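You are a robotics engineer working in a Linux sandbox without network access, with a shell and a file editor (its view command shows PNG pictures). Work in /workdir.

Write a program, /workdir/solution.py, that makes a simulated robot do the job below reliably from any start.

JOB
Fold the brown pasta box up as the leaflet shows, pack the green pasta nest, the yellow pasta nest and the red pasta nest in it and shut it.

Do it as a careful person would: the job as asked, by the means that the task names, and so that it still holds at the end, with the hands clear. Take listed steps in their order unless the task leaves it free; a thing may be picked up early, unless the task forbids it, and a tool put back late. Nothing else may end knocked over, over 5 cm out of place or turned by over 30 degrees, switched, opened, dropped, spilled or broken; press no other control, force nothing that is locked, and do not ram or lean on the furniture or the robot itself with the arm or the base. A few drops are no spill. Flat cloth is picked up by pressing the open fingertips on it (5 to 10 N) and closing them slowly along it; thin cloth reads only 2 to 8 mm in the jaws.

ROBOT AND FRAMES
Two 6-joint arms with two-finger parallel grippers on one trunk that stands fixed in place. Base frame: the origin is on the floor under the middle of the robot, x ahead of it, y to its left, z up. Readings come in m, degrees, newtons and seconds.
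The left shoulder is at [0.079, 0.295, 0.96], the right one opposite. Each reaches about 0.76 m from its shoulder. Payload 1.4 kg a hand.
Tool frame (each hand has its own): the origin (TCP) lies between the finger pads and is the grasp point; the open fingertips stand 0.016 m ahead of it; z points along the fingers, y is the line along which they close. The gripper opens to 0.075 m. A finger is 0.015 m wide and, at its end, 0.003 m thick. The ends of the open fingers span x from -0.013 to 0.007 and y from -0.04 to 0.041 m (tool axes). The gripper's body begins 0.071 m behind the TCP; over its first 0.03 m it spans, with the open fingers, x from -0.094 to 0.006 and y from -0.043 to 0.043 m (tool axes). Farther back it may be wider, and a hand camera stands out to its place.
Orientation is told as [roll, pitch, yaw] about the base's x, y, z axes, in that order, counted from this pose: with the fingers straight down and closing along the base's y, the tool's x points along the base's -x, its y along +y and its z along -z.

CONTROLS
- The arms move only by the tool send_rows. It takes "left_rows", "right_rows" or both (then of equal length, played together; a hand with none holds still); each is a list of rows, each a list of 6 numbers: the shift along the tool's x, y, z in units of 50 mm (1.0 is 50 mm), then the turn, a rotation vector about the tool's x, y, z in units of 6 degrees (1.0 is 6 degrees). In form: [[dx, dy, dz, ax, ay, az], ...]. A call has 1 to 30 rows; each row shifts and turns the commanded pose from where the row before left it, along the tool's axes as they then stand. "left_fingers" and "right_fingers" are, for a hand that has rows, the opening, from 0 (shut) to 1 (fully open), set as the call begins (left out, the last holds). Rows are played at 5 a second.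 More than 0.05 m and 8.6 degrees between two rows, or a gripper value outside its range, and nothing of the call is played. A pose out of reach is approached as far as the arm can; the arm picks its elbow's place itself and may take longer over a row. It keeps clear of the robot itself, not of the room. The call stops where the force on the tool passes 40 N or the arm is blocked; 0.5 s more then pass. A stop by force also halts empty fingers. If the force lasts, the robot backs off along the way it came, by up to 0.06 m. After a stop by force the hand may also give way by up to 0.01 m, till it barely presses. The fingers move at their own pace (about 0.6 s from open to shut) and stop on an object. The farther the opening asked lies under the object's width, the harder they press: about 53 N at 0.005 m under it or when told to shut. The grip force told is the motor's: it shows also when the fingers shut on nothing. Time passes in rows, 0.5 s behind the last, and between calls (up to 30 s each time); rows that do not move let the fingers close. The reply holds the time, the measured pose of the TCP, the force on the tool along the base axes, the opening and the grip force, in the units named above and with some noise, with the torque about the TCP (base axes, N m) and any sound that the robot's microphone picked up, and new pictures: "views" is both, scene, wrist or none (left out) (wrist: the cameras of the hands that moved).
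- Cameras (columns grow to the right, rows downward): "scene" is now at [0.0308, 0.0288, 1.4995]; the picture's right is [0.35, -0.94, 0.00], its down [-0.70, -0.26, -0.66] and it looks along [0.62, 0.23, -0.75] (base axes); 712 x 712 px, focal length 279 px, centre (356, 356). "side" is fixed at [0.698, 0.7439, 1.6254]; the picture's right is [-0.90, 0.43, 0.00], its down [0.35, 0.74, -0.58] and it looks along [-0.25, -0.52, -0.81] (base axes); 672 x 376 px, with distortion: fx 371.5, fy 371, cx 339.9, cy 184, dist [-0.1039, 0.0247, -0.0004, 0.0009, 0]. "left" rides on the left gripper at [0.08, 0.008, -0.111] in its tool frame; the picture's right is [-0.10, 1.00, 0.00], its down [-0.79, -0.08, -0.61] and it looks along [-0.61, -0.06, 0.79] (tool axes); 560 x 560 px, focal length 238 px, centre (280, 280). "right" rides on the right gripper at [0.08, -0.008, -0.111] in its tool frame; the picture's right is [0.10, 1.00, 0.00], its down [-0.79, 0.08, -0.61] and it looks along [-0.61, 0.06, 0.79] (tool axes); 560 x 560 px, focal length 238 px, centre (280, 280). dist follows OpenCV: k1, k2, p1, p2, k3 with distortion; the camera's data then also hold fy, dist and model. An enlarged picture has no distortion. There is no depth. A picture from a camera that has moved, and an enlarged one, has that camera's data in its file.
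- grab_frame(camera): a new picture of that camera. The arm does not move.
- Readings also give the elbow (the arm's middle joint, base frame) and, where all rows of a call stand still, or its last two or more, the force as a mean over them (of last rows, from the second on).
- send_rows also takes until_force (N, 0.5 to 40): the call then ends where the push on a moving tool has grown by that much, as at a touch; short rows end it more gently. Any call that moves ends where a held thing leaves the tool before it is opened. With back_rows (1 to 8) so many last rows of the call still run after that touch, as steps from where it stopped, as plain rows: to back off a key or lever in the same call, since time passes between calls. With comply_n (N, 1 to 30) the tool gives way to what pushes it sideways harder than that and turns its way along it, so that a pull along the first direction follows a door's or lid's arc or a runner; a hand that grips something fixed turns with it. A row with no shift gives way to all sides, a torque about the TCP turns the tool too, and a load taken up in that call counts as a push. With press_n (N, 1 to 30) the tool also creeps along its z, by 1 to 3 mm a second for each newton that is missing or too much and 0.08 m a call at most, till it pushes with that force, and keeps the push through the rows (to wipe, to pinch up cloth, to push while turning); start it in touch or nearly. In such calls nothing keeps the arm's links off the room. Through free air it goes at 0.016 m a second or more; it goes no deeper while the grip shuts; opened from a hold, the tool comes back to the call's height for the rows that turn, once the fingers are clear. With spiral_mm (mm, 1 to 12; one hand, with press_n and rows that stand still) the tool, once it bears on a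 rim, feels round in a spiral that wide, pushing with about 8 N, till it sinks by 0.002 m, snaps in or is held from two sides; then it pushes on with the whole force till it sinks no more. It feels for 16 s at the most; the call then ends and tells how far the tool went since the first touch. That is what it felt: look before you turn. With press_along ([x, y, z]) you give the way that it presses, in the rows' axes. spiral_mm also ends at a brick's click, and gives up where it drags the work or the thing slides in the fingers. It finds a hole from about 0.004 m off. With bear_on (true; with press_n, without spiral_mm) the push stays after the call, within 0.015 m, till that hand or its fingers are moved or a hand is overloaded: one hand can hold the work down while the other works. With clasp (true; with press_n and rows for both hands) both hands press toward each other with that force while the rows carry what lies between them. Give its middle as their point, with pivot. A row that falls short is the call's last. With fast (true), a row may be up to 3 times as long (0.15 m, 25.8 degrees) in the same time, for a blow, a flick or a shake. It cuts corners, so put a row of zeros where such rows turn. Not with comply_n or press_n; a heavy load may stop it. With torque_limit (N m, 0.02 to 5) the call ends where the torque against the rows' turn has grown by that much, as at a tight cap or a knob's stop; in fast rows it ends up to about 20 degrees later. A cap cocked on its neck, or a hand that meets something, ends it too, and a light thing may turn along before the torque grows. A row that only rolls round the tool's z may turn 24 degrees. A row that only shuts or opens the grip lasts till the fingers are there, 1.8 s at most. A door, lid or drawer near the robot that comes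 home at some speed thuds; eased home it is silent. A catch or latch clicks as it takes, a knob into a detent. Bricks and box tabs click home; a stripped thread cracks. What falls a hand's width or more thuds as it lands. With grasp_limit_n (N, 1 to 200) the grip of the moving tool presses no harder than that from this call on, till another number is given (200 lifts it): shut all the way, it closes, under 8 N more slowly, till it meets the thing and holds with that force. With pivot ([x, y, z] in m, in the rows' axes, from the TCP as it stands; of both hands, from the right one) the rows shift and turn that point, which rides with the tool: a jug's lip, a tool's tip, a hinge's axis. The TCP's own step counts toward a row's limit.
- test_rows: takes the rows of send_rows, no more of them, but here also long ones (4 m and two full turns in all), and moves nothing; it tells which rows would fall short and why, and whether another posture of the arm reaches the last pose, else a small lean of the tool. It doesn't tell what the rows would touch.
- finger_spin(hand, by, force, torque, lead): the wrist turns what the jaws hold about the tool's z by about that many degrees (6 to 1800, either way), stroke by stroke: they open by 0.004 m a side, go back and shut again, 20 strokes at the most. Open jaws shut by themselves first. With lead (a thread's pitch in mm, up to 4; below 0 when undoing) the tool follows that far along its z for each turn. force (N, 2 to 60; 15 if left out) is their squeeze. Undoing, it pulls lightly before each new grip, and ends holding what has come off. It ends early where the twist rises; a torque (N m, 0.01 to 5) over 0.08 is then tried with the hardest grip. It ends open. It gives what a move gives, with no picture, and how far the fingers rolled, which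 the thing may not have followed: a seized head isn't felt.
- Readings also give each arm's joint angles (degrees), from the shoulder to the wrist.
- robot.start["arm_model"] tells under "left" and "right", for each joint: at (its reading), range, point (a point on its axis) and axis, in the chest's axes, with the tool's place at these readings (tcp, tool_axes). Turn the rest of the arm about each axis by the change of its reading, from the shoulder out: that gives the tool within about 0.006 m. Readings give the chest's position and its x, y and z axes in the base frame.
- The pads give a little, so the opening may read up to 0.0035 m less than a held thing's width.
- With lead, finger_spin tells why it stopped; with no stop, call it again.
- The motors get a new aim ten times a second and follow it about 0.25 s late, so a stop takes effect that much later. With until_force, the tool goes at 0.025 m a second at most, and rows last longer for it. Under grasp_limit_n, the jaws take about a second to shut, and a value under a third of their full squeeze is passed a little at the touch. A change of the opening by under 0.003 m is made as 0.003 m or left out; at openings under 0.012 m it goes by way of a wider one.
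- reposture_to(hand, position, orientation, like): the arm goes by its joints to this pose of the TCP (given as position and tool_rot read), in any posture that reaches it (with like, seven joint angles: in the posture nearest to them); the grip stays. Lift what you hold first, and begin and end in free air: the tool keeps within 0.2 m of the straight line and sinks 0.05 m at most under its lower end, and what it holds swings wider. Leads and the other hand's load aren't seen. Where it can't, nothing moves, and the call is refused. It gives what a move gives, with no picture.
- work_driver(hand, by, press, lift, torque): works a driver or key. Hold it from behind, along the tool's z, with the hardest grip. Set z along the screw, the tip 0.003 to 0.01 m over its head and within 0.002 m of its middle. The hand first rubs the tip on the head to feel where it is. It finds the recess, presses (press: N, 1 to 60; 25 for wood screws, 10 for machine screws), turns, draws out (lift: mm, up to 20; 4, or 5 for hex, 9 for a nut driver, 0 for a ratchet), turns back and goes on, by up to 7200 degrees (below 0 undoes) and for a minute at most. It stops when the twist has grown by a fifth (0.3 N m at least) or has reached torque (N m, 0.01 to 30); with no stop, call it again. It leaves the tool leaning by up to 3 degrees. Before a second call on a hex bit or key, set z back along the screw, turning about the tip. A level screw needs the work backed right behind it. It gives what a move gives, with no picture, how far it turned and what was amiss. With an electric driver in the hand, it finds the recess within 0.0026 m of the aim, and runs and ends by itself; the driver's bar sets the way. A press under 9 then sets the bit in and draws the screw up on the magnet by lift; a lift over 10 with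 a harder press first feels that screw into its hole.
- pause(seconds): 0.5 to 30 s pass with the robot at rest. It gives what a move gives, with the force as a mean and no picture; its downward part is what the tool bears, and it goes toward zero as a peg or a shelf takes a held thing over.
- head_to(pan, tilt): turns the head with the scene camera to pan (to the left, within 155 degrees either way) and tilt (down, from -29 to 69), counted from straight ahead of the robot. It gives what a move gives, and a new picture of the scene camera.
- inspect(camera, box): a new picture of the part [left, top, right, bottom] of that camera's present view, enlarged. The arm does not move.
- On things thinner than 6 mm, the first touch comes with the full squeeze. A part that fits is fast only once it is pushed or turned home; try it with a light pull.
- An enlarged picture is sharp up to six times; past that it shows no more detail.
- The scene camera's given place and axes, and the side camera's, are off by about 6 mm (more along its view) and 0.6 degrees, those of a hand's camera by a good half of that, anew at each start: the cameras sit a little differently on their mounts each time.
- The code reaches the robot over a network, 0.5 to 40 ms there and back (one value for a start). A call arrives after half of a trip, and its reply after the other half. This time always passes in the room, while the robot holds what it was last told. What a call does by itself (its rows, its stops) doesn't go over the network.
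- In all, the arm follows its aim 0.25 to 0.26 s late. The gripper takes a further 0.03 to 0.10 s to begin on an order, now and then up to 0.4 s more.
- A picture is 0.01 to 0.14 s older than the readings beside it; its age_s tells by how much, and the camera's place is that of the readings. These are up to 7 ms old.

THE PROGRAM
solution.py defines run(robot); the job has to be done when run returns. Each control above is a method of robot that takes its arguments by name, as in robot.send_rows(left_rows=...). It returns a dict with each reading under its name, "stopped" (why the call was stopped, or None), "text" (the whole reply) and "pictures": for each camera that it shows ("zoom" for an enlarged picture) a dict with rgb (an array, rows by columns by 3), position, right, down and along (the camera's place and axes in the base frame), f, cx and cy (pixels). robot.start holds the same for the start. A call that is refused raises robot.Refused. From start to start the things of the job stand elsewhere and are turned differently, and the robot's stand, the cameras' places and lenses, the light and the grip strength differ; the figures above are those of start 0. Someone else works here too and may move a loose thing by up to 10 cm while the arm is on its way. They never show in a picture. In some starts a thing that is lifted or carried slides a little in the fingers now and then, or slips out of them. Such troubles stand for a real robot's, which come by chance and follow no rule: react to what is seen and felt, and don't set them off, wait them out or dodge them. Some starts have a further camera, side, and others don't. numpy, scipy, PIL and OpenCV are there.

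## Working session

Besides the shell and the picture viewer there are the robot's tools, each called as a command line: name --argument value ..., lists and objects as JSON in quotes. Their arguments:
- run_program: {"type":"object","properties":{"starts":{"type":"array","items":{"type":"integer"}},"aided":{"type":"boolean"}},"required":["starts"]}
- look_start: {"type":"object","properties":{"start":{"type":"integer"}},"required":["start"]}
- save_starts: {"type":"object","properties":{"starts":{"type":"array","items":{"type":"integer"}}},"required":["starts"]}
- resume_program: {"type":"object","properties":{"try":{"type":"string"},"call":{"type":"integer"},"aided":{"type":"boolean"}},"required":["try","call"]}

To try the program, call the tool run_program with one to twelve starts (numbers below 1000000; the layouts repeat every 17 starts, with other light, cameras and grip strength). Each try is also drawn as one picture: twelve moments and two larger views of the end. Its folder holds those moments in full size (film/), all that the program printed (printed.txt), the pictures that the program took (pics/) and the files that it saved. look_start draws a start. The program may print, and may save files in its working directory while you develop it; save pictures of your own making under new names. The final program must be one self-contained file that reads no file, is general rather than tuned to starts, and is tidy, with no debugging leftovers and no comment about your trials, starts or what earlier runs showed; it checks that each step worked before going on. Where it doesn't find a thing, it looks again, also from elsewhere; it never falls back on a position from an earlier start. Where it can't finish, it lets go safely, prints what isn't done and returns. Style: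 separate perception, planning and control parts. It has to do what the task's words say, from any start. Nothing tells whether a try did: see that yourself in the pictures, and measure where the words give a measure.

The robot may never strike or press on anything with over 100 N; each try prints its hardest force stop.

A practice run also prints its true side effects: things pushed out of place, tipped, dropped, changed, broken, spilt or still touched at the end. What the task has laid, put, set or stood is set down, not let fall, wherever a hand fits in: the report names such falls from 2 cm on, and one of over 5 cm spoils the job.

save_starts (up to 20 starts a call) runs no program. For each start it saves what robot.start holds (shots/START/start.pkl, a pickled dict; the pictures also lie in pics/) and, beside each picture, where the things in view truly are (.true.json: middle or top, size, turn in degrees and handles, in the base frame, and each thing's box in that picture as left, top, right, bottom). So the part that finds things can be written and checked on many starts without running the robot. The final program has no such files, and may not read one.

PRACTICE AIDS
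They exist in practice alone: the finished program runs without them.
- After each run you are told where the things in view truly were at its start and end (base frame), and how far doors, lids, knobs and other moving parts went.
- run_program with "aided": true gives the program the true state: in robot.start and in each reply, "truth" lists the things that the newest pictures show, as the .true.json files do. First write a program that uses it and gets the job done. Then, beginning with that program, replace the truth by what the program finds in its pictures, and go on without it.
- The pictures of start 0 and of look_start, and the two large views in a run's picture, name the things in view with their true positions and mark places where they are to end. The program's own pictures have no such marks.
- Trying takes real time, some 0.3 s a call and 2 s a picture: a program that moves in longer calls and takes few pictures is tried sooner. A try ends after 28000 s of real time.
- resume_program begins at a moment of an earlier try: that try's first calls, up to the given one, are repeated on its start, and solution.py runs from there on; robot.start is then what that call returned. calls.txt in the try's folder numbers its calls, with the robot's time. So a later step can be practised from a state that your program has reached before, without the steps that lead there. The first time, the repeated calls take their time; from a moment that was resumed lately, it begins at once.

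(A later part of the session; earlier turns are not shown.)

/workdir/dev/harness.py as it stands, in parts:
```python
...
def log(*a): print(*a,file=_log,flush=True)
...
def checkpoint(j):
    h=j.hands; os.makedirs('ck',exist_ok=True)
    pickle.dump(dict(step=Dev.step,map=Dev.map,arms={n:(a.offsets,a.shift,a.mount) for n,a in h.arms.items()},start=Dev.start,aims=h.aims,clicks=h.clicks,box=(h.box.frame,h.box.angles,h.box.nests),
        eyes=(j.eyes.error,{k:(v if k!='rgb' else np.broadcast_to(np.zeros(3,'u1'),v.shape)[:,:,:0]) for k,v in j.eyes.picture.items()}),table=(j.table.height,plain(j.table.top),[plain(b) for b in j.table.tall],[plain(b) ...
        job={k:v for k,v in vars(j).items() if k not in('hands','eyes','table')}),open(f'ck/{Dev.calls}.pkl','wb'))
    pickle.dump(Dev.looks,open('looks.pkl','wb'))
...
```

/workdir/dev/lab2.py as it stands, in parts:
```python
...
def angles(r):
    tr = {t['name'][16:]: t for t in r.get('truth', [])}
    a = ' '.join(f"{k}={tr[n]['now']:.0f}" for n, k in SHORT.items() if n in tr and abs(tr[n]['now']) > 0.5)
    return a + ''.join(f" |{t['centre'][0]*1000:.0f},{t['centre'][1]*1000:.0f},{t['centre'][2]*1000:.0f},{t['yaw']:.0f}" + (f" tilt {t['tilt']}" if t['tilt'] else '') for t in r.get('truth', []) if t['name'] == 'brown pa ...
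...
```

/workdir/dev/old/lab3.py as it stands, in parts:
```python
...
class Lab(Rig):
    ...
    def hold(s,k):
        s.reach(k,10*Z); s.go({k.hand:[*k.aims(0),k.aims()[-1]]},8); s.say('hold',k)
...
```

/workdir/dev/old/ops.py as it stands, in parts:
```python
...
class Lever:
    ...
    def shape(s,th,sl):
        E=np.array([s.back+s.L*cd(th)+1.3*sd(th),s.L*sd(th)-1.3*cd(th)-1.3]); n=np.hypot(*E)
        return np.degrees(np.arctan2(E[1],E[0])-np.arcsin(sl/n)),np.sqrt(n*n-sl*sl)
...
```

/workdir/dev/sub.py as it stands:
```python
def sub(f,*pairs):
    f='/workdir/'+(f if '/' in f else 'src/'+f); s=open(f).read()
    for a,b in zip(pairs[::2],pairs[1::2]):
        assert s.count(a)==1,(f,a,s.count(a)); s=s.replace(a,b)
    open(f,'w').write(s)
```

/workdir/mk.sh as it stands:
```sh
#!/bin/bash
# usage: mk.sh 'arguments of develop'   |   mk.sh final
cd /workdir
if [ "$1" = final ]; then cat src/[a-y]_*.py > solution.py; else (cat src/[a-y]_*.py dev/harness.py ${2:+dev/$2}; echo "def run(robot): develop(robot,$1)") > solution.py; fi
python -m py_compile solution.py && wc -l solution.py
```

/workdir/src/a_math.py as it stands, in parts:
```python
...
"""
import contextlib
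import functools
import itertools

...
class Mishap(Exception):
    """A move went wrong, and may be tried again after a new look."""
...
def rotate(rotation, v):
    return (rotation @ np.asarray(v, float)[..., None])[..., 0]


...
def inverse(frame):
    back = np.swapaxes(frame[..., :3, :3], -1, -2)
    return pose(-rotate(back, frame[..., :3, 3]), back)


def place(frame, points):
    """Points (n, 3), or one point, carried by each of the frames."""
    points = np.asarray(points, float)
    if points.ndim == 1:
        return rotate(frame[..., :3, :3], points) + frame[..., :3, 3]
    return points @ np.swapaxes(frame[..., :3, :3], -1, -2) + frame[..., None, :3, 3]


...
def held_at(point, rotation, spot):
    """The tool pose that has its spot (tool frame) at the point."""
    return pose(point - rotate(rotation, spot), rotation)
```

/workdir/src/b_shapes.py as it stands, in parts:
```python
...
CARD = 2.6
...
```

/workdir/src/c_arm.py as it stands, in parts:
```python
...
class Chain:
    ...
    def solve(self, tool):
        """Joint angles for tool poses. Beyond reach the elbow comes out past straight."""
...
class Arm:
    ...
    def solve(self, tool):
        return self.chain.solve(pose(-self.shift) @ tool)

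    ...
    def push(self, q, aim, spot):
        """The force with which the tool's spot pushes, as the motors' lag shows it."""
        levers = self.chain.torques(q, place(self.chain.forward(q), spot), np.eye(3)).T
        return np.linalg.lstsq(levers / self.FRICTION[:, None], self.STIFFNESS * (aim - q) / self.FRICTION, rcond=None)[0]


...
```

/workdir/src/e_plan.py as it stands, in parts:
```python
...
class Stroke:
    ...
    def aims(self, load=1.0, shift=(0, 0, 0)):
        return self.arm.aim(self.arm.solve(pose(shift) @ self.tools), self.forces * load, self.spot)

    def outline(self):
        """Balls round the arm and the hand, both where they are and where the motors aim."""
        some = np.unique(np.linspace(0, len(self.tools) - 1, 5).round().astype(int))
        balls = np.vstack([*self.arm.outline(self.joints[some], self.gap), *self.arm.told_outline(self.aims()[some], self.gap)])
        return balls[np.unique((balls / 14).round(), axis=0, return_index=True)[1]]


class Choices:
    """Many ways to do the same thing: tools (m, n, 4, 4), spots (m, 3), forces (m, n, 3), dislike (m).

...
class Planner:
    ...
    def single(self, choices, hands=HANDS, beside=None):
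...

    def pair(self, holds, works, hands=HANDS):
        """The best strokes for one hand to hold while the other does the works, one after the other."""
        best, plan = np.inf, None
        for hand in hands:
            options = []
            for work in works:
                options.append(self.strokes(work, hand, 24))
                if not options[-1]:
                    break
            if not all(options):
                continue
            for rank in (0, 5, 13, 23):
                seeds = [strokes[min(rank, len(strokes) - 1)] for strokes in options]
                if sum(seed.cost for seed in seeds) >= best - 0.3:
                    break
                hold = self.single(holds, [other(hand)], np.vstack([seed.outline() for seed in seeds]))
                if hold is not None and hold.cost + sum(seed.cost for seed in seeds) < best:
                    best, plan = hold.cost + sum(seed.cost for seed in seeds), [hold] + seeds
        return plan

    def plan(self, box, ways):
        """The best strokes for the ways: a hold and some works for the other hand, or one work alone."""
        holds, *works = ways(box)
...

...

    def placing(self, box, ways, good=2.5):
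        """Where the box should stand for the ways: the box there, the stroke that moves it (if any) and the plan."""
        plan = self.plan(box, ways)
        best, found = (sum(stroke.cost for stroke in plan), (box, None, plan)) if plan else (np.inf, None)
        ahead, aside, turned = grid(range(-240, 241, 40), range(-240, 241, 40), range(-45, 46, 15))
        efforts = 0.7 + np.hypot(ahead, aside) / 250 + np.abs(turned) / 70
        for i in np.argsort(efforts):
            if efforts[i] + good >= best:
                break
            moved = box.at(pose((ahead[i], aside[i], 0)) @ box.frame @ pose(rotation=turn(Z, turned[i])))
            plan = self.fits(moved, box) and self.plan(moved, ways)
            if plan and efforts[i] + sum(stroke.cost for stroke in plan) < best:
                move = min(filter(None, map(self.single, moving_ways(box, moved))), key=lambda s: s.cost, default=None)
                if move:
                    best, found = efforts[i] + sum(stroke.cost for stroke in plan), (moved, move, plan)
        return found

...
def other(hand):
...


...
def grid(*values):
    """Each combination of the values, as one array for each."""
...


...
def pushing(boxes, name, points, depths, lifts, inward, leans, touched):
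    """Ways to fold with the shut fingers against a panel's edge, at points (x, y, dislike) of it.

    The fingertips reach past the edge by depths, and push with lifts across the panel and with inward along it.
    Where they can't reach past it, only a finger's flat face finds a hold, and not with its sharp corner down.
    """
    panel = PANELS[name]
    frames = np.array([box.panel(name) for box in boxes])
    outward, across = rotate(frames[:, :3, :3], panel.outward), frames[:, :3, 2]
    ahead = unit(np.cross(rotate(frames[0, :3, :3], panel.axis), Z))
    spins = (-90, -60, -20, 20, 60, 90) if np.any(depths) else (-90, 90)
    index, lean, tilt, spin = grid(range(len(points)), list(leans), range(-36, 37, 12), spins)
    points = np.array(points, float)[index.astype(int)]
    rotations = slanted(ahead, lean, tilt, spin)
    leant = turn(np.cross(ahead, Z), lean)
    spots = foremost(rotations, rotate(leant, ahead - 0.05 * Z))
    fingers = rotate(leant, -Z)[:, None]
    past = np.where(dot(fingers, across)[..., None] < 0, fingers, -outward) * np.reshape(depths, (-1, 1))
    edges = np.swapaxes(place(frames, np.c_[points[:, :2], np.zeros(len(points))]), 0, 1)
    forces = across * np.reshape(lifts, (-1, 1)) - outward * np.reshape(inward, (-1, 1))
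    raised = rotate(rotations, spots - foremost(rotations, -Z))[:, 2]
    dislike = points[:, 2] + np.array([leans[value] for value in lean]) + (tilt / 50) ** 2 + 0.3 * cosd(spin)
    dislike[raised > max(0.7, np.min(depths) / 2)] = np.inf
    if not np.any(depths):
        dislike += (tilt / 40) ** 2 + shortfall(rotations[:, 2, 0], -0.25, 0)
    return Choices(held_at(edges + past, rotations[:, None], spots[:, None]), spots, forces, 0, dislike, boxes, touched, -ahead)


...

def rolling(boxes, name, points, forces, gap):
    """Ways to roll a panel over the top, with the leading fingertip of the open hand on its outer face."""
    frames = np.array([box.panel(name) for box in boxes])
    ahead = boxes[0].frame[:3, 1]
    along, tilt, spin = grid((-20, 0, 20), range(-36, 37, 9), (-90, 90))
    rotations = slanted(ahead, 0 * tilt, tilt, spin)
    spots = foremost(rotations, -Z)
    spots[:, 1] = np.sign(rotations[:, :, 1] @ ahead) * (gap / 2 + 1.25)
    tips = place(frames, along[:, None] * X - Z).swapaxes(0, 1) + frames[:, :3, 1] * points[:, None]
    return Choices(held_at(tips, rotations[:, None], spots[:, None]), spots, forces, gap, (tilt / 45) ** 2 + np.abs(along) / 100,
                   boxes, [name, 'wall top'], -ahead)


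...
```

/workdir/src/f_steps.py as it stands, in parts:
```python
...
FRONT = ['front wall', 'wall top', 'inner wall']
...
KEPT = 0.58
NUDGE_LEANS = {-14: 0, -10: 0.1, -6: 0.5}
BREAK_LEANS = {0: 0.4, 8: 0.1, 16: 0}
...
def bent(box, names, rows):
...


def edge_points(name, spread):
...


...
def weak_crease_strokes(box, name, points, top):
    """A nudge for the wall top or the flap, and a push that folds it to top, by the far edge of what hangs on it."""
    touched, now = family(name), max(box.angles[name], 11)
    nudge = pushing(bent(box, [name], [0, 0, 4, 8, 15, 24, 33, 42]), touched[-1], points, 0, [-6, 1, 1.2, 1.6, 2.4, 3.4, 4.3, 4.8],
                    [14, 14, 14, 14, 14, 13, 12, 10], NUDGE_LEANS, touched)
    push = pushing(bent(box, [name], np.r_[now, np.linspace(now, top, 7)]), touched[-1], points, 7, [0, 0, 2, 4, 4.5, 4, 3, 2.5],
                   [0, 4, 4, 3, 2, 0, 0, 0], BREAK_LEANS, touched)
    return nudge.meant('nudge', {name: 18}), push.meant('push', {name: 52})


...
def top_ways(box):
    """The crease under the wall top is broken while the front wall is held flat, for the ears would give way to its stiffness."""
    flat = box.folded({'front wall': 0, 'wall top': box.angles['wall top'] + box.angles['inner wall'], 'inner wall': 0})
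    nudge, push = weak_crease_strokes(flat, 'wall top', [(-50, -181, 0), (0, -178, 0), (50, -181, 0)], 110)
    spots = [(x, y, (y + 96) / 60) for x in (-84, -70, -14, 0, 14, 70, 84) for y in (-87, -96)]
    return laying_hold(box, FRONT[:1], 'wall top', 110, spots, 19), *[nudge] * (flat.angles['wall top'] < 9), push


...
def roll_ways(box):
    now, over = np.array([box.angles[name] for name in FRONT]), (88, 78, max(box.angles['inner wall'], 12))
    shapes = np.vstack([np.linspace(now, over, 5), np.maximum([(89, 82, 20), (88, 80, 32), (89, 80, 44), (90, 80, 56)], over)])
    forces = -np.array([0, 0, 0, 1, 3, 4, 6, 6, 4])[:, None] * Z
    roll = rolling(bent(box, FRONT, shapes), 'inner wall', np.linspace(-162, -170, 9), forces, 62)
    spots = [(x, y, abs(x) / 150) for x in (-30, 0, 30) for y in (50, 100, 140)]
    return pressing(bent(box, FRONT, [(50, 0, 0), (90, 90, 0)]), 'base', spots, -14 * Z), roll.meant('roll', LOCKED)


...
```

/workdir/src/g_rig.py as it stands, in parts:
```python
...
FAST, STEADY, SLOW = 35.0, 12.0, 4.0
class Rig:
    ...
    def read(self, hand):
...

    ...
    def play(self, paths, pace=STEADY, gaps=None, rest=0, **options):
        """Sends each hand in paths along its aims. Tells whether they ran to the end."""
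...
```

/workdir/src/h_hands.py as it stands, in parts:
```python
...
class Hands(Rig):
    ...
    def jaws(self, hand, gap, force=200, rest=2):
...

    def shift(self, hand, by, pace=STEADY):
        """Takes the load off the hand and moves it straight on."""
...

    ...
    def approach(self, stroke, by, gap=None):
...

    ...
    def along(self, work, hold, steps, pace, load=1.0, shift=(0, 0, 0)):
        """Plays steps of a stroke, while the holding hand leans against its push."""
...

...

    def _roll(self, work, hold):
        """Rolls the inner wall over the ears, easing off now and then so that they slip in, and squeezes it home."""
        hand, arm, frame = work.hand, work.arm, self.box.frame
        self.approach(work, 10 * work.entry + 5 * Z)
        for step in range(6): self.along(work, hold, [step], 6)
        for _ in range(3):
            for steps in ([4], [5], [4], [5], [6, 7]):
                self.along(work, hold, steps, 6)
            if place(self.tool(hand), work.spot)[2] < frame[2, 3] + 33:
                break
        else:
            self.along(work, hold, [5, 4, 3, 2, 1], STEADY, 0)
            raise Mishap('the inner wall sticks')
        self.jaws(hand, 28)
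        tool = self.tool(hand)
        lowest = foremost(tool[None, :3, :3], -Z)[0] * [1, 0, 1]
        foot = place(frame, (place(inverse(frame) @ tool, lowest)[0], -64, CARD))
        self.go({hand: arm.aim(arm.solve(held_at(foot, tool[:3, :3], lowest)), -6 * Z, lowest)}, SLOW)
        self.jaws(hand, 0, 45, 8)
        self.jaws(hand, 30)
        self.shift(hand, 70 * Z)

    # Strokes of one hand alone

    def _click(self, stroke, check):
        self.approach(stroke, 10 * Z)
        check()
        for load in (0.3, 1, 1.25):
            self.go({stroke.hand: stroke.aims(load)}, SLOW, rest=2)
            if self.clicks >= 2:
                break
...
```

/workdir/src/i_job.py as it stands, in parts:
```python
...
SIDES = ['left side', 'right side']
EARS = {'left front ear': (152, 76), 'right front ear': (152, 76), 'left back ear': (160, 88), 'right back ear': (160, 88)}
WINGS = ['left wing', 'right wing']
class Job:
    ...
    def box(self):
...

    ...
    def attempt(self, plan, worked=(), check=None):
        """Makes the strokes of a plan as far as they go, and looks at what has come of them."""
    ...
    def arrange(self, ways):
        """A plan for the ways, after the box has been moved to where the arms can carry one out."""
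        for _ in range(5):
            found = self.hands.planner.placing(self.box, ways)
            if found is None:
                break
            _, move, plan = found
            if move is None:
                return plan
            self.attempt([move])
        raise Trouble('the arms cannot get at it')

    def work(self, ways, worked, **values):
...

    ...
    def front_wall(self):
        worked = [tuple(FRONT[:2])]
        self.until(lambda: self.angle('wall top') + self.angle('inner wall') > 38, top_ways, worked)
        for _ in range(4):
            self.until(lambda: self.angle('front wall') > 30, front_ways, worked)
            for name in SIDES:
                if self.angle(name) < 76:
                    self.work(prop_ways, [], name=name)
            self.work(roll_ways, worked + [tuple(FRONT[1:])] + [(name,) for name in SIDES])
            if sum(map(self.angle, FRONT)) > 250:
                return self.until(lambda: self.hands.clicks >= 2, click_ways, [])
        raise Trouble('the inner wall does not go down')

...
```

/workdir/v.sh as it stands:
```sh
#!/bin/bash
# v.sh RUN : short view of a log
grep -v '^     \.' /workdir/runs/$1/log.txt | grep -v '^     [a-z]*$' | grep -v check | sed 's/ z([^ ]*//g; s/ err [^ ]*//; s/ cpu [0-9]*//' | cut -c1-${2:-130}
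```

```bash
cd /workdir; cut -c1-170 runs/061_start0/log.txt
```

```text
== 7 the front wall t=399
  PLAN hold:l1.0 z(17,-62,-77)x(-10,-3,-0) nudge:r1.5 z(21,-10,-97)x(-10,-0,-2) push:r0.4 z(21,14,-97)x(3,9,2)
    check 0.28/0.33
     . 164 l 2,-88,4 F0,2,-21 R26 || L=71 R=72 lf=86 rf=85 lb=93 rb=90 @399,175,44
     nudge
     . 166 r -54,-190,-4 F0,-0,-6 R8 || 
     . 167 r -53,-179,-4 F2,8,-5 R12 || @400,175,44
     . 168 r -52,-180,-3 F2,15,-8 R15 | l 1,-90,4 F0,-3,-15 R23 || 
     . 169 r -53,-168,30 F0,12,-0 R10 | l 1,-90,4 F1,-1,-16 R23 || T=24 I=15
     . 170 r -47,-177,37 F1,-1,-3 R8 | l 1,-91,5 F0,7,-17 R19 || T=8 I=-1
     push
     . 172 r -50,-187,3 F2,2,-4 R3 | l 1,-91,5 F0,8,-16 R18 || 
     . 173 r -50,-109,44 F-0,3,-1 R8 | l 0,-91,6 F0,7,-15 R21 || T=98 I=11
     . 174 r -50,-183,18 F1,1,-2 R3 | l 0,-90,5 F0,8,-16 R19 || T=47 I=1
     . 175 l -2,-87,15 F1,4,3 R5 || 
  LOOK #178 t=449 q=0.34 @400,176,45 err 0.4,0.6,0.1 [] cpu 1: L=71 R=72 lf=86 rf=85 lb=93 rb=90 T=47 I=1
CRASH .picture.items()}),table=(j.table.height,plain(j.table.top),[plain(b) for b in j.table.tall],[plain(b) for b in j.table.low]),
                                              ~~~~~~~~~~~~~~~^^^^^^^^^^^^^^^^^^^^^^^^^^
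    return _broadcast_to(array, shape, subok=subok, readonly=True)
    it = np.nditer(
        (array,), flags=['multi_index', 'refs_ok', 'zerosize_ok'] + extras,
        op_flags=['readonly'], itershape=shape, order='C')
ValueError: operands could not be broadcast together with remapped shapes [original->remapped]: (3,)  and requested shape (712,712,0)
```

```bash
cd /workdir && python - <<'E'
exec(open('dev/sub.py').read())
sub('dev/harness.py',"np.broadcast_to(np.zeros(3,'u1'),v.shape)[:,:,:0]","np.zeros(v.shape[:2]+(0,),'u1')")
E
./mk.sh 'truth=True,resume="/workdir/runs/060_start0/ck/161.pkl",first=7,last=7'
```

```text
2261 solution.py
```

resume_program --try "060_start0" --call 161 --aided true

```text
start 0: the program ran to its end; ended at 996 s after 252 calls; force stops 3, the hardest at 50 N; side effects: none; picture: runs/062_start0/film.png
truly, at the start (base frame, m): brown pasta box middle [0.428, 0.175, 0.751], turned 45.0 degrees; green pasta nest middle [0.567, -0.109, 0.771], turned -49.0 degrees; brown pasta box inside top [0.426, 0.176, 0.753], turned 45.0 degrees; yellow pasta nest middle [0.636, -0.05, 0.771], turned 1.0 degrees; red pasta nest middle [0.704, 0.008, 0.771], turned 51.0 degrees; brown pasta box back wall middle [0.356, 0.246, 0.751], turned to -0.0 degrees (shut 90.0, open 0.0); brown pasta box left back ear middle [0.275, 0.164, 0.751], turned to 0.0 degrees (shut 90.0, open 0.0); brown pasta box left side middle [0.346, 0.093, 0.751], turned to 0.0 degrees (shut 90.0, open 0.0); brown pasta box lid middle [0.289, 0.314, 0.751], turned to 0.0 degrees (shut 90.0, open 0.0); brown pasta box left lid wing middle [0.212, 0.241, 0.751], turned to 0.0 degrees (shut 90.0, open 0.0); brown pasta box right back ear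 middle [0.438, 0.327, 0.751], turned to 0.0 degrees (shut 90.0, open 0.0); brown pasta box left front ear middle [0.418, 0.021, 0.751], turned to -0.0 degrees (shut 90.0, open 0.0); brown pasta box right side middle [0.509, 0.257, 0.751], turned to 0.0 degrees (shut 90.0, open 0.0); brown pasta box right lid wing middle [0.361, 0.39, 0.751], turned to 0.0 degrees (shut 90.0, open 0.0); brown pasta box front wall middle [0.499, 0.104, 0.751], turned to -0.0 degrees (shut 90.0, open 0.0); brown pasta box lid flap middle [0.224, 0.378, 0.751], turned to 0.0 degrees (shut 90.0, open 0.0)
truly, at the end (base frame, m): brown pasta box middle [0.292, 0.177, 0.752], turned 83.0 degrees; green pasta nest middle [0.567, -0.109, 0.771], turned -49.0 degrees; brown pasta box inside top [0.291, 0.177, 0.753], turned 83.0 degrees; yellow pasta nest middle [0.636, -0.05, 0.771], turned 1.0 degrees; red pasta nest middle [0.704, 0.008, 0.771], turned 51.0 degrees; brown pasta box right back ear middle [0.227, 0.255, 0.78], turned to 89.0 degrees (shut 90.0, open 0.0); brown pasta box right lid wing middle [0.107, 0.305, 0.752], turned to 0.0 degrees (shut 90.0, open 0.0); brown pasta box right side middle [0.304, 0.273, 0.775], turned to 78.8 degrees (shut 90.0, open 0.0); brown pasta box right front ear middle [0.375, 0.235, 0.781], turned to 85.2 degrees (shut 90.0, open 0.0); brown pasta box back wall middle [0.192, 0.189, 0.752], turned to 0.0 degrees (shut 90.0, open 0.0); brown pasta box lid middle [0.097, 0.201, 0.752], turned to -0.0 degrees (shut 90.0, open 0.0); brown pasta box inner wall middle [0.38, 0.167, 0.814], turned to 22.3 degrees (shut 90.0, open 0.0); brown pasta box lid flap middle [0.007, 0.211, 0.751], turned to 0.0 degrees (shut 90.0, open 0.0); box leaflet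 middle [0.534, 0.576, 0.883], turned -62.0 degrees; brown pasta box left back ear middle [0.212, 0.115, 0.781], turned to 92.7 degrees (shut 90.0, open 0.0); brown pasta box wall top middle [0.396, 0.165, 0.793], turned to 55.6 degrees (shut 90.0, open 0.0)
truly, parts that move: brown pasta box back wall turns from 90 (shut) to 0 (open) degrees: -0 at the start, -0.1 to -0 on the way, 0 at the end; brown pasta box left back ear turns from 90 (shut) to 0 (open) degrees: 0 at the start, 0 to 93 on the way, 92.7 at the end; brown pasta box left side turns from 90 (shut) to 0 (open) degrees: 0 at the start, 0 to 91.7 on the way, 76.8 at the end; brown pasta box lid turns from 90 (shut) to 0 (open) degrees: 0 at the start, 0 to 0.1 on the way, -0 at the end; brown pasta box left lid wing turns from 90 (shut) to 0 (open) degrees: 0 at the start, 0 to 0.1 on the way, 0.1 at the end; brown pasta box right back ear turns from 90 (shut) to 0 (open) degrees: 0 at the start, 0 to 89.7 on the way, 89 at the end; brown pasta box left front ear turns from 90 (shut) to 0 (open) degrees: -0 at the start, -0 to 130.4 on the way, 86.4 at the end; brown pasta box right side turns from 90 (shut) to 0 (open) degrees: 0 at the start, 0 to 90.2 on the way, 78.8 at the end
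```

```bash
cd /workdir; cut -c1-170 runs/062_start0/log.txt | sed -n '14,90p'
```

```text
     . 174 r -53,-181,-3 F1,15,-7 R14 | l 0,-90,5 F1,-3,-16 R17 || @400,175,44
     . 175 r -52,-133,30 F0,2,-1 R9 | l -0,-90,4 F0,1,-14 R20 || 
     . 176 r -48,-176,36 F1,-1,-2 R8 | l -1,-90,5 F0,9,-15 R19 || @401,175,44
     nudge
     . 178 r -56,-190,-4 F-1,0,-6 R12 || 
     . 179 r -53,-179,-3 F-0,9,-4 R12 || 
     . 180 r -54,-180,-3 F-0,16,-6 R15 | l -0,-89,4 F0,-2,-15 R19 || 
     . 181 r -53,-133,27 F-1,1,1 R5 | l -0,-89,4 F0,-1,-16 R19 || T=1 I=-1
     . 182 r -49,-178,36 F-0,-1,-1 R9 | l -1,-90,5 F0,9,-16 R18 || 
     nudge
     . 184 r -56,-190,-4 F-1,0,-6 R10 || 
     . 185 r -54,-178,-3 F1,9,-5 R10 || 
     . 186 r -53,-179,-3 F0,15,-7 R15 | l -0,-89,4 F1,-3,-16 R21 || 
     . 187 r -53,-131,27 F-1,2,2 R8 | l -1,-89,4 F0,-0,-16 R17 || 
     . 188 r -48,-176,36 F0,-1,-1 R5 | l -2,-88,5 F0,7,-17 R16 || 
  MISHAP the fingers slip off the edge
  withdraw
     . 189 l -7,-71,51 F-0,5,4 R5 || @400,176,44
     . 190 r -57,-175,88 F-5,1,4 R6 || 
  LOOK #192 t=470 q=0.34 @400,177,44 err 0.2,0.2,-0.5 [] cpu 1: L=71 R=72 lf=86 rf=85 lb=93 rb=90 T=1 I=-1
  PLAN lug:l0.1 z(0,-16,-99)x(0,10,-2) 400,217 44
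     lug
    check 0.32/0.34
     . 195 l -92,-5,1 F1,0,-4 R2 g44 || 
     . 196 l -93,-5,1 F-1,-0,-5 R4 g3 || L=88 @403,179,44
     . 197 l -91,-7,0 F2,2,-2 R6 g3 || L=90 @402,206,43
     . 198 l -88,-0,-2 F1,1,-0 R2 g44 || L=77
     . 199 l -88,6,36 F-0,0,3 R3 g44 || 
  LOOK #201 t=516 q=0.34 @403,206,44 err 0.6,-0.5,0.4 [] cpu 1: L=77 R=72 lf=86 rf=85 lb=93 rb=90 T=1 I=-1
  PLAN lug:l0.0 z(0,0,-100)x(0,10,0) 403,246 44
     lug
    check 0.30/0.34
     . 204 l -92,-0,0 F1,1,-4 R1 g44 || 
     . 205 l -91,0,-0 F0,1,-2 R5 g3 || L=89 @403,206,43
     . 206 l -91,2,-1 F1,1,-2 R6 g3 || L=90 rb=89 @401,242,44
     . 207 l -90,2,-3 F1,0,0 R1 g44 || L=77 @401,243,44
     . 208 l -90,4,35 F-0,-0,5 R2 g44 || 
  LOOK #210 t=553 q=0.33 @401,244,44 err 0.5,-0.0,-0.3 [lw=-3] cpu 1: L=77 R=72 lf=86 rf=85 lb=93 rb=89 T=1 I=-1
  PLAN lug:l0.0 z(0,-0,-100)x(-0,10,0) 361,204 44
     lug
    check 0.27/0.33
     . 213 l -92,1,-2 F1,0,0 R2 g44 || 
     . 214 l -92,0,-3 F-0,0,1 R4 g3 || L=89 @402,244,44
     . 215 l -92,0,-2 F-1,-0,0 R5 g3 || L=88 @365,209,44
     . 216 l -92,0,-2 F-1,-1,0 R3 g44 || L=77
     . 217 l -91,1,37 F-0,0,3 R3 g44 || 
  LOOK #219 t=588 q=0.32 @365,209,44 err 0.4,0.0,-0.6 [] cpu 1: L=77 R=72 lf=86 rf=85 lb=93 rb=89 T=1 I=-1
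  PLAN hold:r0.7 z(62,-15,-77)x(2,10,-0) nudge:l0.5 z(-0,-10,-99)x(-10,0,-0) push:l0.5 z(21,-0,-98)x(-10,0,-2)
    check 0.31/0.32
     . 222 r -84,-95,2 F-8,-1,-13 R27 || 
     nudge
     . 224 l 49,-189,2 F-0,0,-11 R14 || 
     . 225 l 51,-184,2 F0,10,-4 R9 || 
     . 226 l 52,-182,1 F0,16,-6 R17 | r -83,-95,2 F-8,-11,-14 R28 || 
     . 227 l 34,-155,29 F0,-0,2 R9 | r -80,-99,3 F-13,-5,-11 R23 || T=2 @329,201,60
     . 228 l 26,-209,38 F-0,1,0 R5 | r -81,-98,2 F-12,2,-10 R21 || 
     nudge
     . 230 l 22,-222,2 F-0,0,-12 R15 || 
     . 231 l 26,-215,2 F2,9,-5 R8 || 
     . 232 l 28,-208,2 F3,13,-8 R16 | r -82,-97,2 F-13,-7,-11 R19 || @330,201,60
     . 233 l 28,-161,29 F1,0,2 R7 | r -81,-99,2 F-16,-3,-8 R23 || T=3 I=1 @322,198,64
     . 234 l 17,-218,40 F-1,0,-1 R11 | r -80,-97,3 F-13,4,-8 R19 || 
     nudge
     . 236 l 13,-228,2 F-0,-0,-12 R16 || 
     . 237 l 17,-224,2 F3,9,-5 R13 || 
     . 238 l 20,-219,2 F4,14,-8 R14 | r -80,-98,2 F-17,-5,-8 R22 || @322,197,64
     . 239 l 29,-163,28 F1,-0,2 R6 | r -79,-100,2 F-15,-3,-8 R20 || @319,196,65
     . 240 l 16,-220,41 F-1,-1,-2 R10 | r -79,-98,2 F-13,4,-8 R18 || 
     nudge
     . 242 l 12,-229,1 F-0,-0,-12 R15 || 
     . 243 l 15,-229,2 F4,10,-5 R13 || 
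     . 244 l 18,-223,1 F5,14,-8 R14 | r -80,-99,2 F-17,-5,-7 R21 || 
     . 245 l 30,-163,27 F1,-0,2 R3 | r -80,-100,2 F-16,-3,-8 R20 || 
     . 246 l 18,-220,39 F-1,-0,-2 R10 | r -78,-99,3 F-13,4,-7 R19 || 
  MISHAP the fingers slip off the edge
  withdraw
     . 247 l 23,-215,91 F-0,1,1 R11 || 
```

```bash
cd /workdir
sed -n '91,400p' runs/062_start0/log.txt > /tmp/a.txt; grep -n 'PLAN\|STOP\|MISHAP\|LOOK' /tmp/a.txt | sed 's/ err [^ ]*//; s/ cpu [0-9]*//; s/L=.*rb=[0-9]*//' | cut -c1-170 | head -60
```

```text
2:  LOOK #252 t=656 q=0.32 @318,196,65 []:  T=3 I=1
3:  PLAN hold:r0.5 z(39,-28,-87)x(6,8,-0) nudge:l0.0 z(-0,-24,-97)x(10,0,-0) push:l0.1 z(-0,14,-99)x(-10,0,0)
30:  MISHAP the fingers slip off the edge
34:  LOOK #285 t=726 q=0.35 @288,177,83 [ T=2
35:  PLAN hold:r0.3 z(45,-19,-87)x(4,9,-0) nudge:l0.2 z(-21,-17,-96)x(-10,0,2) push:l0.2 z(-21,14,-97)x(-10,-0,2)
49:  LOOK #301 t=767 q=0.36 @288,176,84 [ T=47 I=1
50:  PLAN hold:l1.0 z(-64,-7,-77)x(8,1,-6) hoist:r1.0 z(71,26,-66)x(-7,3,-7)
61:  LOOK #315 t=807 q=0.35 @288,176,84 [ F=45 T=47 I=1
62:  PLAN lug:l0.0 z(-0,0,-100)x(-0,10,0) 288,176 84
70:  LOOK #324 t=823 q=0.34 @291,174,84 [ F=44 T=47 I=1
71:  PLAN hold:r0.7 z(29,3,-96)x(-10,-1,-3) roll:l0.0 z(-0,0,-100)x(10,0,0)
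92:   STOP 347 stopped in row 3 (left hand): the held thing left the tool; the commanded pose is now the 
94:  MISHAP stopped in row 3 (left hand): the held thing left the tool; the commanded pose is now the measured one
99:  LOOK #353 t=876 q=0.32 @292,172,84 [ F=52 T=56 I=22
100:  PLAN hold:r0.6 z(29,3,-96)x(-10,-1,-3) roll:l0.0 z(-0,0,-100)x(10,0,0)
114:   STOP 368 stopped in row 3 (left hand): the force on the tool passed its limit at 42 N (the readings
116:  MISHAP stopped in row 3 (left hand): the force on the tool passed its limit at 42 N (the readings are from after the stop); the commanded pose is now the measured o
120:  LOOK #373 t=919 q=0.35 @292,175,84 [ F=52 T=56 I=22
121:  PLAN hold:r1.0 z(29,3,-96)x(-10,-1,-3) roll:l0.2 z(-16,-0,-99)x(10,0,-2)
135:   STOP 388 stopped in row 3 (left hand): the force on the tool passed its limit at 47 N (the readings
137:  MISHAP stopped in row 3 (left hand): the force on the tool passed its limit at 47 N (the readings are from after the stop); the commanded pose is now the measured o
141:  LOOK #393 t=960 q=0.35 @292,175,84 [ F=53 T=56 I=22
142:  PLAN hold:r1.9 z(48,5,-87)x(-9,-1,-5) roll:l0.2 z(-16,0,-99)x(-10,0,2)
156:   STOP 408 stopped in row 3 (left hand): the force on the tool passed its limit at 50 N (the readings
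158:  MISHAP stopped in row 3 (left hand): the force on the tool passed its limit at 50 N (the readings are from after the stop); the commanded pose is now the measured o
162:  LOOK #413 t=996 q=0.35 @292,176,83 [ F=53 T=56 I=22
```

```bash
cd /workdir && sed -n '3,18p;35,60p;71,115p' /tmp/a.txt | cut -c1-150
```

```text
  PLAN hold:r0.5 z(39,-28,-87)x(6,8,-0) nudge:l0.0 z(-0,-24,-97)x(10,0,-0) push:l0.1 z(-0,14,-99)x(-10,0,0)
    check 0.30/0.32
     . 255 r -83,-95,-1 F-5,1,-13 R26 || 
     nudge
     . 257 l 53,-183,0 F1,-2,-10 R21 || @319,196,65
     . 258 l 53,-185,1 F-1,12,1 R13 || 
     . 259 l 53,-185,1 F-1,19,1 R18 | r -85,-95,1 F-3,-9,-17 R28 || 
     . 260 l 42,-177,25 F-3,10,9 R9 | r -84,-99,1 F-6,-3,-14 R24 || rf=84 T=16 I=13 @288,172,83
     . 261 l 23,-213,38 F-0,1,2 R2 | r -83,-98,1 F-5,4,-12 R24 || T=1 I=-1
     nudge
     . 263 l 21,-220,1 F0,-1,-9 R18 || L=78
     . 264 l 21,-221,2 F2,12,2 R11 || 
     . 265 l 22,-216,1 F4,17,-0 R17 | r -83,-99,1 F-8,-5,-12 R25 || @289,172,83
     . 266 l 43,-150,20 F-1,2,7 R3 | r -84,-99,1 F-8,-2,-12 R23 || T=3
     . 267 l 24,-210,40 F-0,-0,1 R6 | r -83,-96,1 F-5,5,-11 R23 || 
     nudge
  PLAN hold:r0.3 z(45,-19,-87)x(4,9,-0) nudge:l0.2 z(-21,-17,-96)x(-10,0,2) push:l0.2 z(-21,14,-97)x(-10,-0,2)
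    check 0.33/0.35
     . 288 r -81,-92,1 F-4,1,-15 R25 || 
     nudge
     . 290 l 55,-189,0 F-2,-2,-16 R17 || @288,176,83
     . 291 l 55,-189,1 F0,10,-6 R11 || 
     . 292 l 54,-185,1 F-0,15,-10 R16 | r -83,-93,-0 F-3,-9,-17 R22 || 
     . 293 l 54,-174,32 F2,14,2 R10 | r -82,-92,1 F-4,-7,-16 R21 || T=24 I=14 @288,175,84
     . 294 l 52,-181,39 F-2,-1,-4 R2 | r -82,-92,0 F-5,1,-14 R22 || T=6 I=-1 @288,176,84
     push
     . 296 l 50,-186,2 F-0,-1,-2 R6 | r -83,-91,0 F-6,1,-14 R23 || @289,176,84
     . 297 l 51,-113,47 F0,3,-3 R7 | r -82,-91,1 F-5,-1,-14 R21 || T=97 I=11
     . 298 l 51,-186,21 F-1,1,-5 R6 | r -82,-91,1 F-6,1,-14 R22 || T=47 I=1
     . 299 r -84,-91,13 F-3,0,4 R2 || 
  LOOK #301 t=767 q=0.36 @288,176,84 err -0.1,1.1,-0.2 [L=4 T=3] cpu 1: L=77 R=72 lf=86 rf=84 lb=93 rb=89 T=47 I=1
  PLAN hold:l1.0 z(-64,-7,-77)x(8,1,-6) hoist:r1.0 z(71,26,-66)x(-7,3,-7)
    check 0.35/0.36
     . 304 l 64,30,3 F-6,-1,-32 R23 || 
     hoist
     . 306 r -2,-129,16 F-1,1,-0 R6 g44 | l 64,30,3 F-5,-1,-32 R23 || I=2
     . 307 r -1,-129,15 F-3,1,1 R5 g3 || F=3 T=61 I=4
     . 308 r -1,-73,61 F-0,4,1 R6 g3 | l 64,31,3 F-4,-2,-30 R24 || lf=88 rf=91 F=83 T=43 I=-1 @289,175,84
     . 310 r -2,-104,51 F-0,2,1 R4 g3 | l 64,30,3 F-4,-0,-30 R23 || lf=86 rf=85 F=52 T=48 I=1
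     . 311 r 0,-105,54 F1,1,-1 R5 g44 || F=45 T=47
     . 312 r -23,-100,78 F-2,1,2 R6 g44 || 
     . 313 l 63,30,13 F-1,-0,-5 R2 || 
  PLAN hold:r0.7 z(29,3,-96)x(-10,-1,-3) roll:l0.0 z(-0,0,-100)x(10,0,0)
    check 0.42/0.34
     . 328 r 32,51,6 F0,1,-16 R20 || 
     roll
     . 330 l 2,-114,70 F-0,0,4 R7 g61 | r 32,51,6 F0,0,-16 R20 || T=50
     . 331 l 2,-96,75 F-1,1,5 R6 g61 | r 32,51,6 F0,0,-16 R19 || F=57 T=52
     . 332 l 2,-76,73 F-1,1,5 R5 g61 | r 32,51,6 F0,0,-16 R20 || F=68 T=62 I=2
     . 333 l 2,-58,66 F-1,1,3 R5 g61 | r 32,51,6 F-0,1,-16 R19 || L=77 lf=97 rf=94 F=80 T=69 I=5
     . 334 l 2,-44,56 F0,1,-4 R12 g61 | r 32,51,6 F0,1,-16 R20 || L=84 R=84 lf=116 rf=112 F=92 T=72 I=10
     . 335 l 2,-44,49 F1,1,-9 R15 g61 | r 32,51,6 F0,1,-16 R19 || L=90 R=90 rf=113 F=91 T=84 I=11
     . 336 l 3,-44,51 F-2,2,4 R2 g61 | r 32,51,6 F-0,1,-16 R21 || L=89 R=89 lf=112 rf=95 I=7
     . 337 l 1,-44,48 F0,1,-7 R11 g61 | r 32,51,6 F-0,1,-16 R20 || L=92 T=87 I=10
     . 338 l 3,-44,51 F-2,2,4 R2 g61 | r 33,51,6 F0,0,-16 R21 || L=89 lf=108 rf=92 T=85 I=7
     . 339 l 2,-44,47 F-0,2,-4 R9 g61 | r 33,51,6 F0,0,-16 R20 || L=92 lf=107 T=90 I=10
     . 340 l 5,-41,42 F2,-0,-21 R30 g61 | r 33,51,6 F0,0,-16 R19 || lf=106 T=88 I=16
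     . 341 l 4,-44,51 F-2,1,5 R2 g61 | r 33,51,6 F0,0,-16 R20 || L=88 lf=101 rf=91 F=90 T=82 I=10
     . 342 l 3,-44,46 F-1,2,-1 R7 g61 | r 33,51,6 F0,0,-16 R19 || L=91 lf=100 F=91 T=90 I=12
     . 343 l 4,-42,51 F-2,1,5 R1 g61 | r 33,51,6 F0,0,-16 R20 || L=88 lf=98 F=90 T=82 I=10
     . 344 l 2,-43,46 F-0,1,-3 R6 g61 | r 33,51,6 F0,0,-16 R21 || L=90 lf=97 F=91 T=89 I=12
     . 345 l 4,-38,31 F-1,-1,-3 R6 g62 | r 33,51,6 F0,0,-16 R20 || R=90 lf=93 rf=90 T=98 I=24
     . 346 l 4,-31,30 F-1,-2,-0 R6 g28 || lf=92 F=90 I=38 @291,174,83
   STOP 347 stopped in row 3 (left hand): the held thing left the tool; the commanded pose is now the 
     . 347 l 4,-32,21 F0,0,0 R2 g28 || lf=90 I=49
  MISHAP stopped in row 3 (left hand): the held thing left the tool; the commanded pose is now the measured one
  withdraw
     . 348 l 5,-29,22 F0,-1,-1 R2 g40 || T=96 I=40
     . 349 l 5,-32,73 F-1,-0,4 R3 g40 || L=77 R=79 lf=86 rf=85 F=52 T=56 I=22 @292,173,83
     . 350 r 21,54,49 F-0,-0,6 R9 || 
  LOOK #353 t=876 q=0.32 @292,172,84 err -1.2,0.6,0.2 [L=6 R=-4 F=21 T=-14 I=-21] cpu 1: L=77 R=79 lf=86 rf=85 lb=93 rb=89 F=52 T=56 I=22
  PLAN hold:r0.6 z(29,3,-96)x(-10,-1,-3) roll:l0.0 z(-0,0,-100)x(10,0,0)
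    check 0.22/0.32
     . 356 r 28,50,4 F0,1,-15 R25 || 
     roll
     . 358 l -1,-87,68 F0,0,2 R7 g62 | r 28,50,4 F0,1,-15 R24 || T=60
     . 359 l -1,-74,66 F-0,0,3 R4 g62 | r 28,50,4 F0,1,-15 R23 || F=61 T=64 I=23
     . 360 l -1,-61,63 F0,1,1 R6 g62 | r 28,50,4 F0,1,-15 R24 || lf=94 rf=90 F=72 T=65 I=24
     . 361 l -1,-46,56 F0,-0,-0 R6 g62 | r 28,50,4 F0,1,-15 R24 || L=82 R=82 lf=115 rf=110 F=86
     . 362 l -1,-42,53 F2,1,-11 R16 g62 | r 28,50,4 F0,1,-15 R23 || L=86 R=86 lf=123 rf=118 F=92 T=64 I=28
     . 363 l -1,-40,51 F2,1,-17 R23 g62 | r 28,50,4 F0,1,-15 R24 || I=29
     . 364 l -1,-42,52 F1,1,-10 R13 g62 | r 28,50,4 F0,1,-15 R25 || L=87
     . 365 l -1,-40,51 F2,1,-16 R22 g62 | r 27,49,4 F0,1,-15 R24 || R=87 I=30 @292,174,83
     . 366 l -2,-42,51 F1,2,-10 R12 g62 | r 27,50,4 F0,1,-15 R25 || L=88
     . 367 l -2,-41,51 F2,1,-16 R21 g62 | r 27,49,4 F0,1,-15 R24 || R=88 lf=124 T=65
   STOP 368 stopped in row 3 (left hand): the force on the tool passed its limit at 42 N (the readings
     . 368 l -1,-41,48 F0,0,0 R15 g62 | r 26,50,3 F0,0,0 R8 || L=89 T=66 I=31
```

```bash
cd /workdir && python - <<'E'
exec(open('dev/sub.py').read())
sub('a_math.py','import contextlib\n','import contextlib\nimport copy\n')
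sub('e_plan.py','''        return self


def shortfall''','''        return self

    def against(self, stroke):
        """The same holds, disliked by the moment with which the stroke would turn the box about them."""
        levers = stroke.points - (self.tools[:, -1, :3, 3] + rotate(self.tools[:, -1, :3, :3], self.spots))[:, None]
        holds = copy.copy(self)
        holds.dislike = self.dislike + shortfall(-np.abs(np.cross(levers, stroke.forces)[..., 2]).max(1), -1000, -250)
        return holds


def shortfall''',
"hold = self.single(holds, [other(hand)]","hold = self.single(holds.against(seeds[0]), [other(hand)]",
'''    spins = (-90, -60, -20, 20, 60, 90) if np.any(depths) else (-90, 90)
    index, lean, tilt, spin = grid(range(len(points)), list(leans), range(-36, 37, 12), spins)
''','''    tilts, spins = (range(-36, 37, 12), (-90, -60, -20, 20, 60, 90)) if np.any(depths) else ([0], (-90, 90))
    index, lean, tilt, spin = grid(range(len(points)), list(leans), tilts, spins)
''','''    if not np.any(depths):
        dislike += (tilt / 40) ** 2 + shortfall(rotations[:, 2, 0], -0.25, 0)
''','',"only a finger's flat face finds a hold, and not with its sharp corner down.","only a finger's flat face finds a hold, with its whole end on the table.",
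'def rolling(boxes, name, points, forces, gap):','def rolling(boxes, name, point, forces, gap):',
"    tips = place(frames, along[:, None] * X - Z).swapaxes(0, 1) + frames[:, :3, 1] * points[:, None]\n","    tips = np.swapaxes(place(frames, along[:, None] * X + point * Y - Z), 0, 1)\n")
sub('f_steps.py',"NUDGE_LEANS = {-14: 0, -10: 0.1, -6: 0.5}","NUDGE_LEANS = {-14: 0, -10: 0.3}",
"[0, 0, 4, 8, 15, 24, 33, 42]), touched[-1], points, 0, [-6, 1, 1.2, 1.6, 2.4, 3.4, 4.3, 4.8],\n                    [14, 14, 14, 14, 14, 13, 12, 10]","[0, 0, 4, 9, 17, 27, 38, 49]), touched[-1], points, 0, [-6, 1, 1.2, 1.6, 2.5, 3.6, 4.5, 4.8],\n                    [14, 14, 14, 14, 14, 13, 11, 9]",
"[(-50, -181, 0), (0, -178, 0), (50, -181, 0)]","[(x, -181, 0.1) for x in (-48, 48)] + edge_points('inner wall', 18)",
"for x in (-84, -70, -14, 0, 14, 70, 84) for y in (-87, -96)]","for x in (-70, -14, 0, 14, 70) for y in (-87, -96)]",
'''(88, 78, max(box.angles['inner wall'], 12))
    shapes = np.vstack([np.linspace(now, over, 5), np.maximum([(89, 82, 20), (88, 80, 32), (89, 80, 44), (90, 80, 56)], over)])
    forces = -np.array([0, 0, 0, 1, 3, 4, 6, 6, 4])[:, None] * Z
    roll = rolling(bent(box, FRONT, shapes), 'inner wall', np.linspace(-162, -170, 9), forces, 62)
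''','''(87, 82 - box.angles['inner wall'], box.angles['inner wall'])
    shapes = np.vstack([np.linspace(now, over, 4), [(88, 80, inner) for inner in (14, 24, 34, 45, 56)]])
    roll = rolling(bent(box, FRONT, shapes), 'inner wall', -167, -np.c_[[0, 0, 0, 0, 3, 5, 6, 6, 5]] * Z, 62)
''')
s=open('src/h_hands.py').read()
a=s.index('    def _roll'); b=s.index('    # Strokes of one hand alone')
s=s[:a]+'''    def _roll(self, work, hold):
        """Rolls the inner wall over the ears, easing off where it sticks so that they slip back, and squeezes it home."""
        def gives(step):
            self.along(work, hold, [step], 6)
            return self.push(hand, work.spot)[2] > -13

        hand, arm, frame = work.hand, work.arm, self.box.frame
        self.approach(work, 10 * work.entry + 5 * Z)
        self.along(work, hold, range(4), 6)
        for _ in range(10):
            if all(map(gives, range(4, len(work.tools)))):
                break
            self.along(work, hold, [3], 6, 0)
        else:
            self.along(work, hold, [2, 1, 0], STEADY, 0, 5 * Z)
            raise Mishap('the inner wall sticks')
        lowest = work.spot * [1, 0, 1]
        foot = place(frame, (place(inverse(frame), work.points[-1])[0], -66, CARD))
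        low = arm.aim(arm.solve(held_at(foot, work.tools[-1, :3, :3], lowest)), -5 * Z, lowest)
        for aim, gap, grip in ((self.aims[hand], 28, 45), (low, 28, 45), (low, 0, 45), (low, 0, 5)):
            for _ in range(4):
                if self.play({hand: aim, hold.hand: hold.aims()[-1]}, SLOW, {hand: gap}, rest=3, grasp_limit_n=grip):
                    break
                if 'left the tool' not in self.reply['text']:
                    raise Mishap('the fingers are blocked')
        self.jaws(hand, 50)
        self.shift(hand, 95 * Z)

'''+s[b:]
open('src/h_hands.py','w').write(s)
sub('i_job.py',"'left front ear': (152, 76), 'right front ear': (152, 76)","'left front ear': (136, 68), 'right front ear': (136, 68)",
"worked + [tuple(FRONT[1:])] + [(name,) for name in SIDES]","[tuple(FRONT[::2])] + [(name,) for name in SIDES]",
'''        for _ in range(5):
            found = self.hands.planner.placing(self.box, ways)
''','''        good = 2.5
        for _ in range(5):
            found = self.hands.planner.placing(self.box, ways, good)
''','''            self.attempt([move])
''','''            self.attempt([move])
            good = max(good, sum(stroke.cost for stroke in plan))
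''')
sub('e_plan.py','def placing(self, box, ways, good=2.5):','def placing(self, box, ways, good):',
'''"""Where the box should stand for the ways: the box there, the stroke that moves it (if any) and the plan."""''','''"""Where the box should stand for the ways: the box there, the stroke that moves it (if any) and the plan.

        No place is taken to be better than one with a plan of good cost.
        """''')
E
cat > dev/dall.sh <<'E'
#!/bin/bash
# all layouts, dry, two at a time
cd /workdir; (python dev/dry.py 0 2 4 6 8 10 12 14 16 > /tmp/da.txt 2>&1 &  python dev/dry.py 1 3 5 7 9 11 13 15 > /tmp/db.txt 2>&1; wait); sort -n /tmp/da.txt /tmp/db.txt | cut -c1-200
E
chmod +x dev/dall.sh; A='last=7' dev/dall.sh
```

```text
0 calls 183 real 23: [7 the front wall] DONE t=437 cpu=23; 
1 calls 175 real 25: [7 the front wall] DONE t=420 cpu=26; 
2 calls 173 real 25: [7 the front wall] DONE t=402 cpu=48; 
3 calls 171 real 15: [7 the front wall] DONE t=406 cpu=41; 
4 calls 182 real 15: [7 the front wall] DONE t=427 cpu=63; 
5 calls 204 real 23: [7 the front wall] MISHAP the inner wall sticks; [7 the front wall] withdraw; [7 the front wall] DONE t=453 cpu=63; 
6 calls 174 real 29: [7 the front wall] DONE t=414 cpu=92; 
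7 calls 178 real 31: [7 the front wall] DONE t=430 cpu=95; 
8 calls 174 real 15: [7 the front wall] DONE t=421 cpu=106; 
9 calls 175 real 14: [7 the front wall] DONE t=432 cpu=109; 
10 calls 165 real 12: [7 the front wall] DONE t=395 cpu=118; 
11 calls 208 real 14: [7 the front wall] MISHAP the inner wall sticks; [7 the front wall] withdraw; [7 the front wall] DONE t=462 cpu=123; 
12 calls 175 real 17: [7 the front wall] DONE t=418 cpu=135; 
13 calls 178 real 53: [7 the front wall] DONE t=430 cpu=176; 
14 calls 179 real 19: [7 the front wall] DONE t=425 cpu=154; 
15 calls 271 real 20: [7 the front wall] MISHAP the inner wall sticks; [7 the front wall] withdraw; [7 the front wall] MISHAP the inner wall sticks; [7 the front wall] withdraw; [7 the front wall] MIS
16 calls 211 real 47: [7 the front wall] MISHAP the inner wall sticks; [7 the front wall] withdraw; [7 the front wall] DONE t=474 cpu=201; 
```

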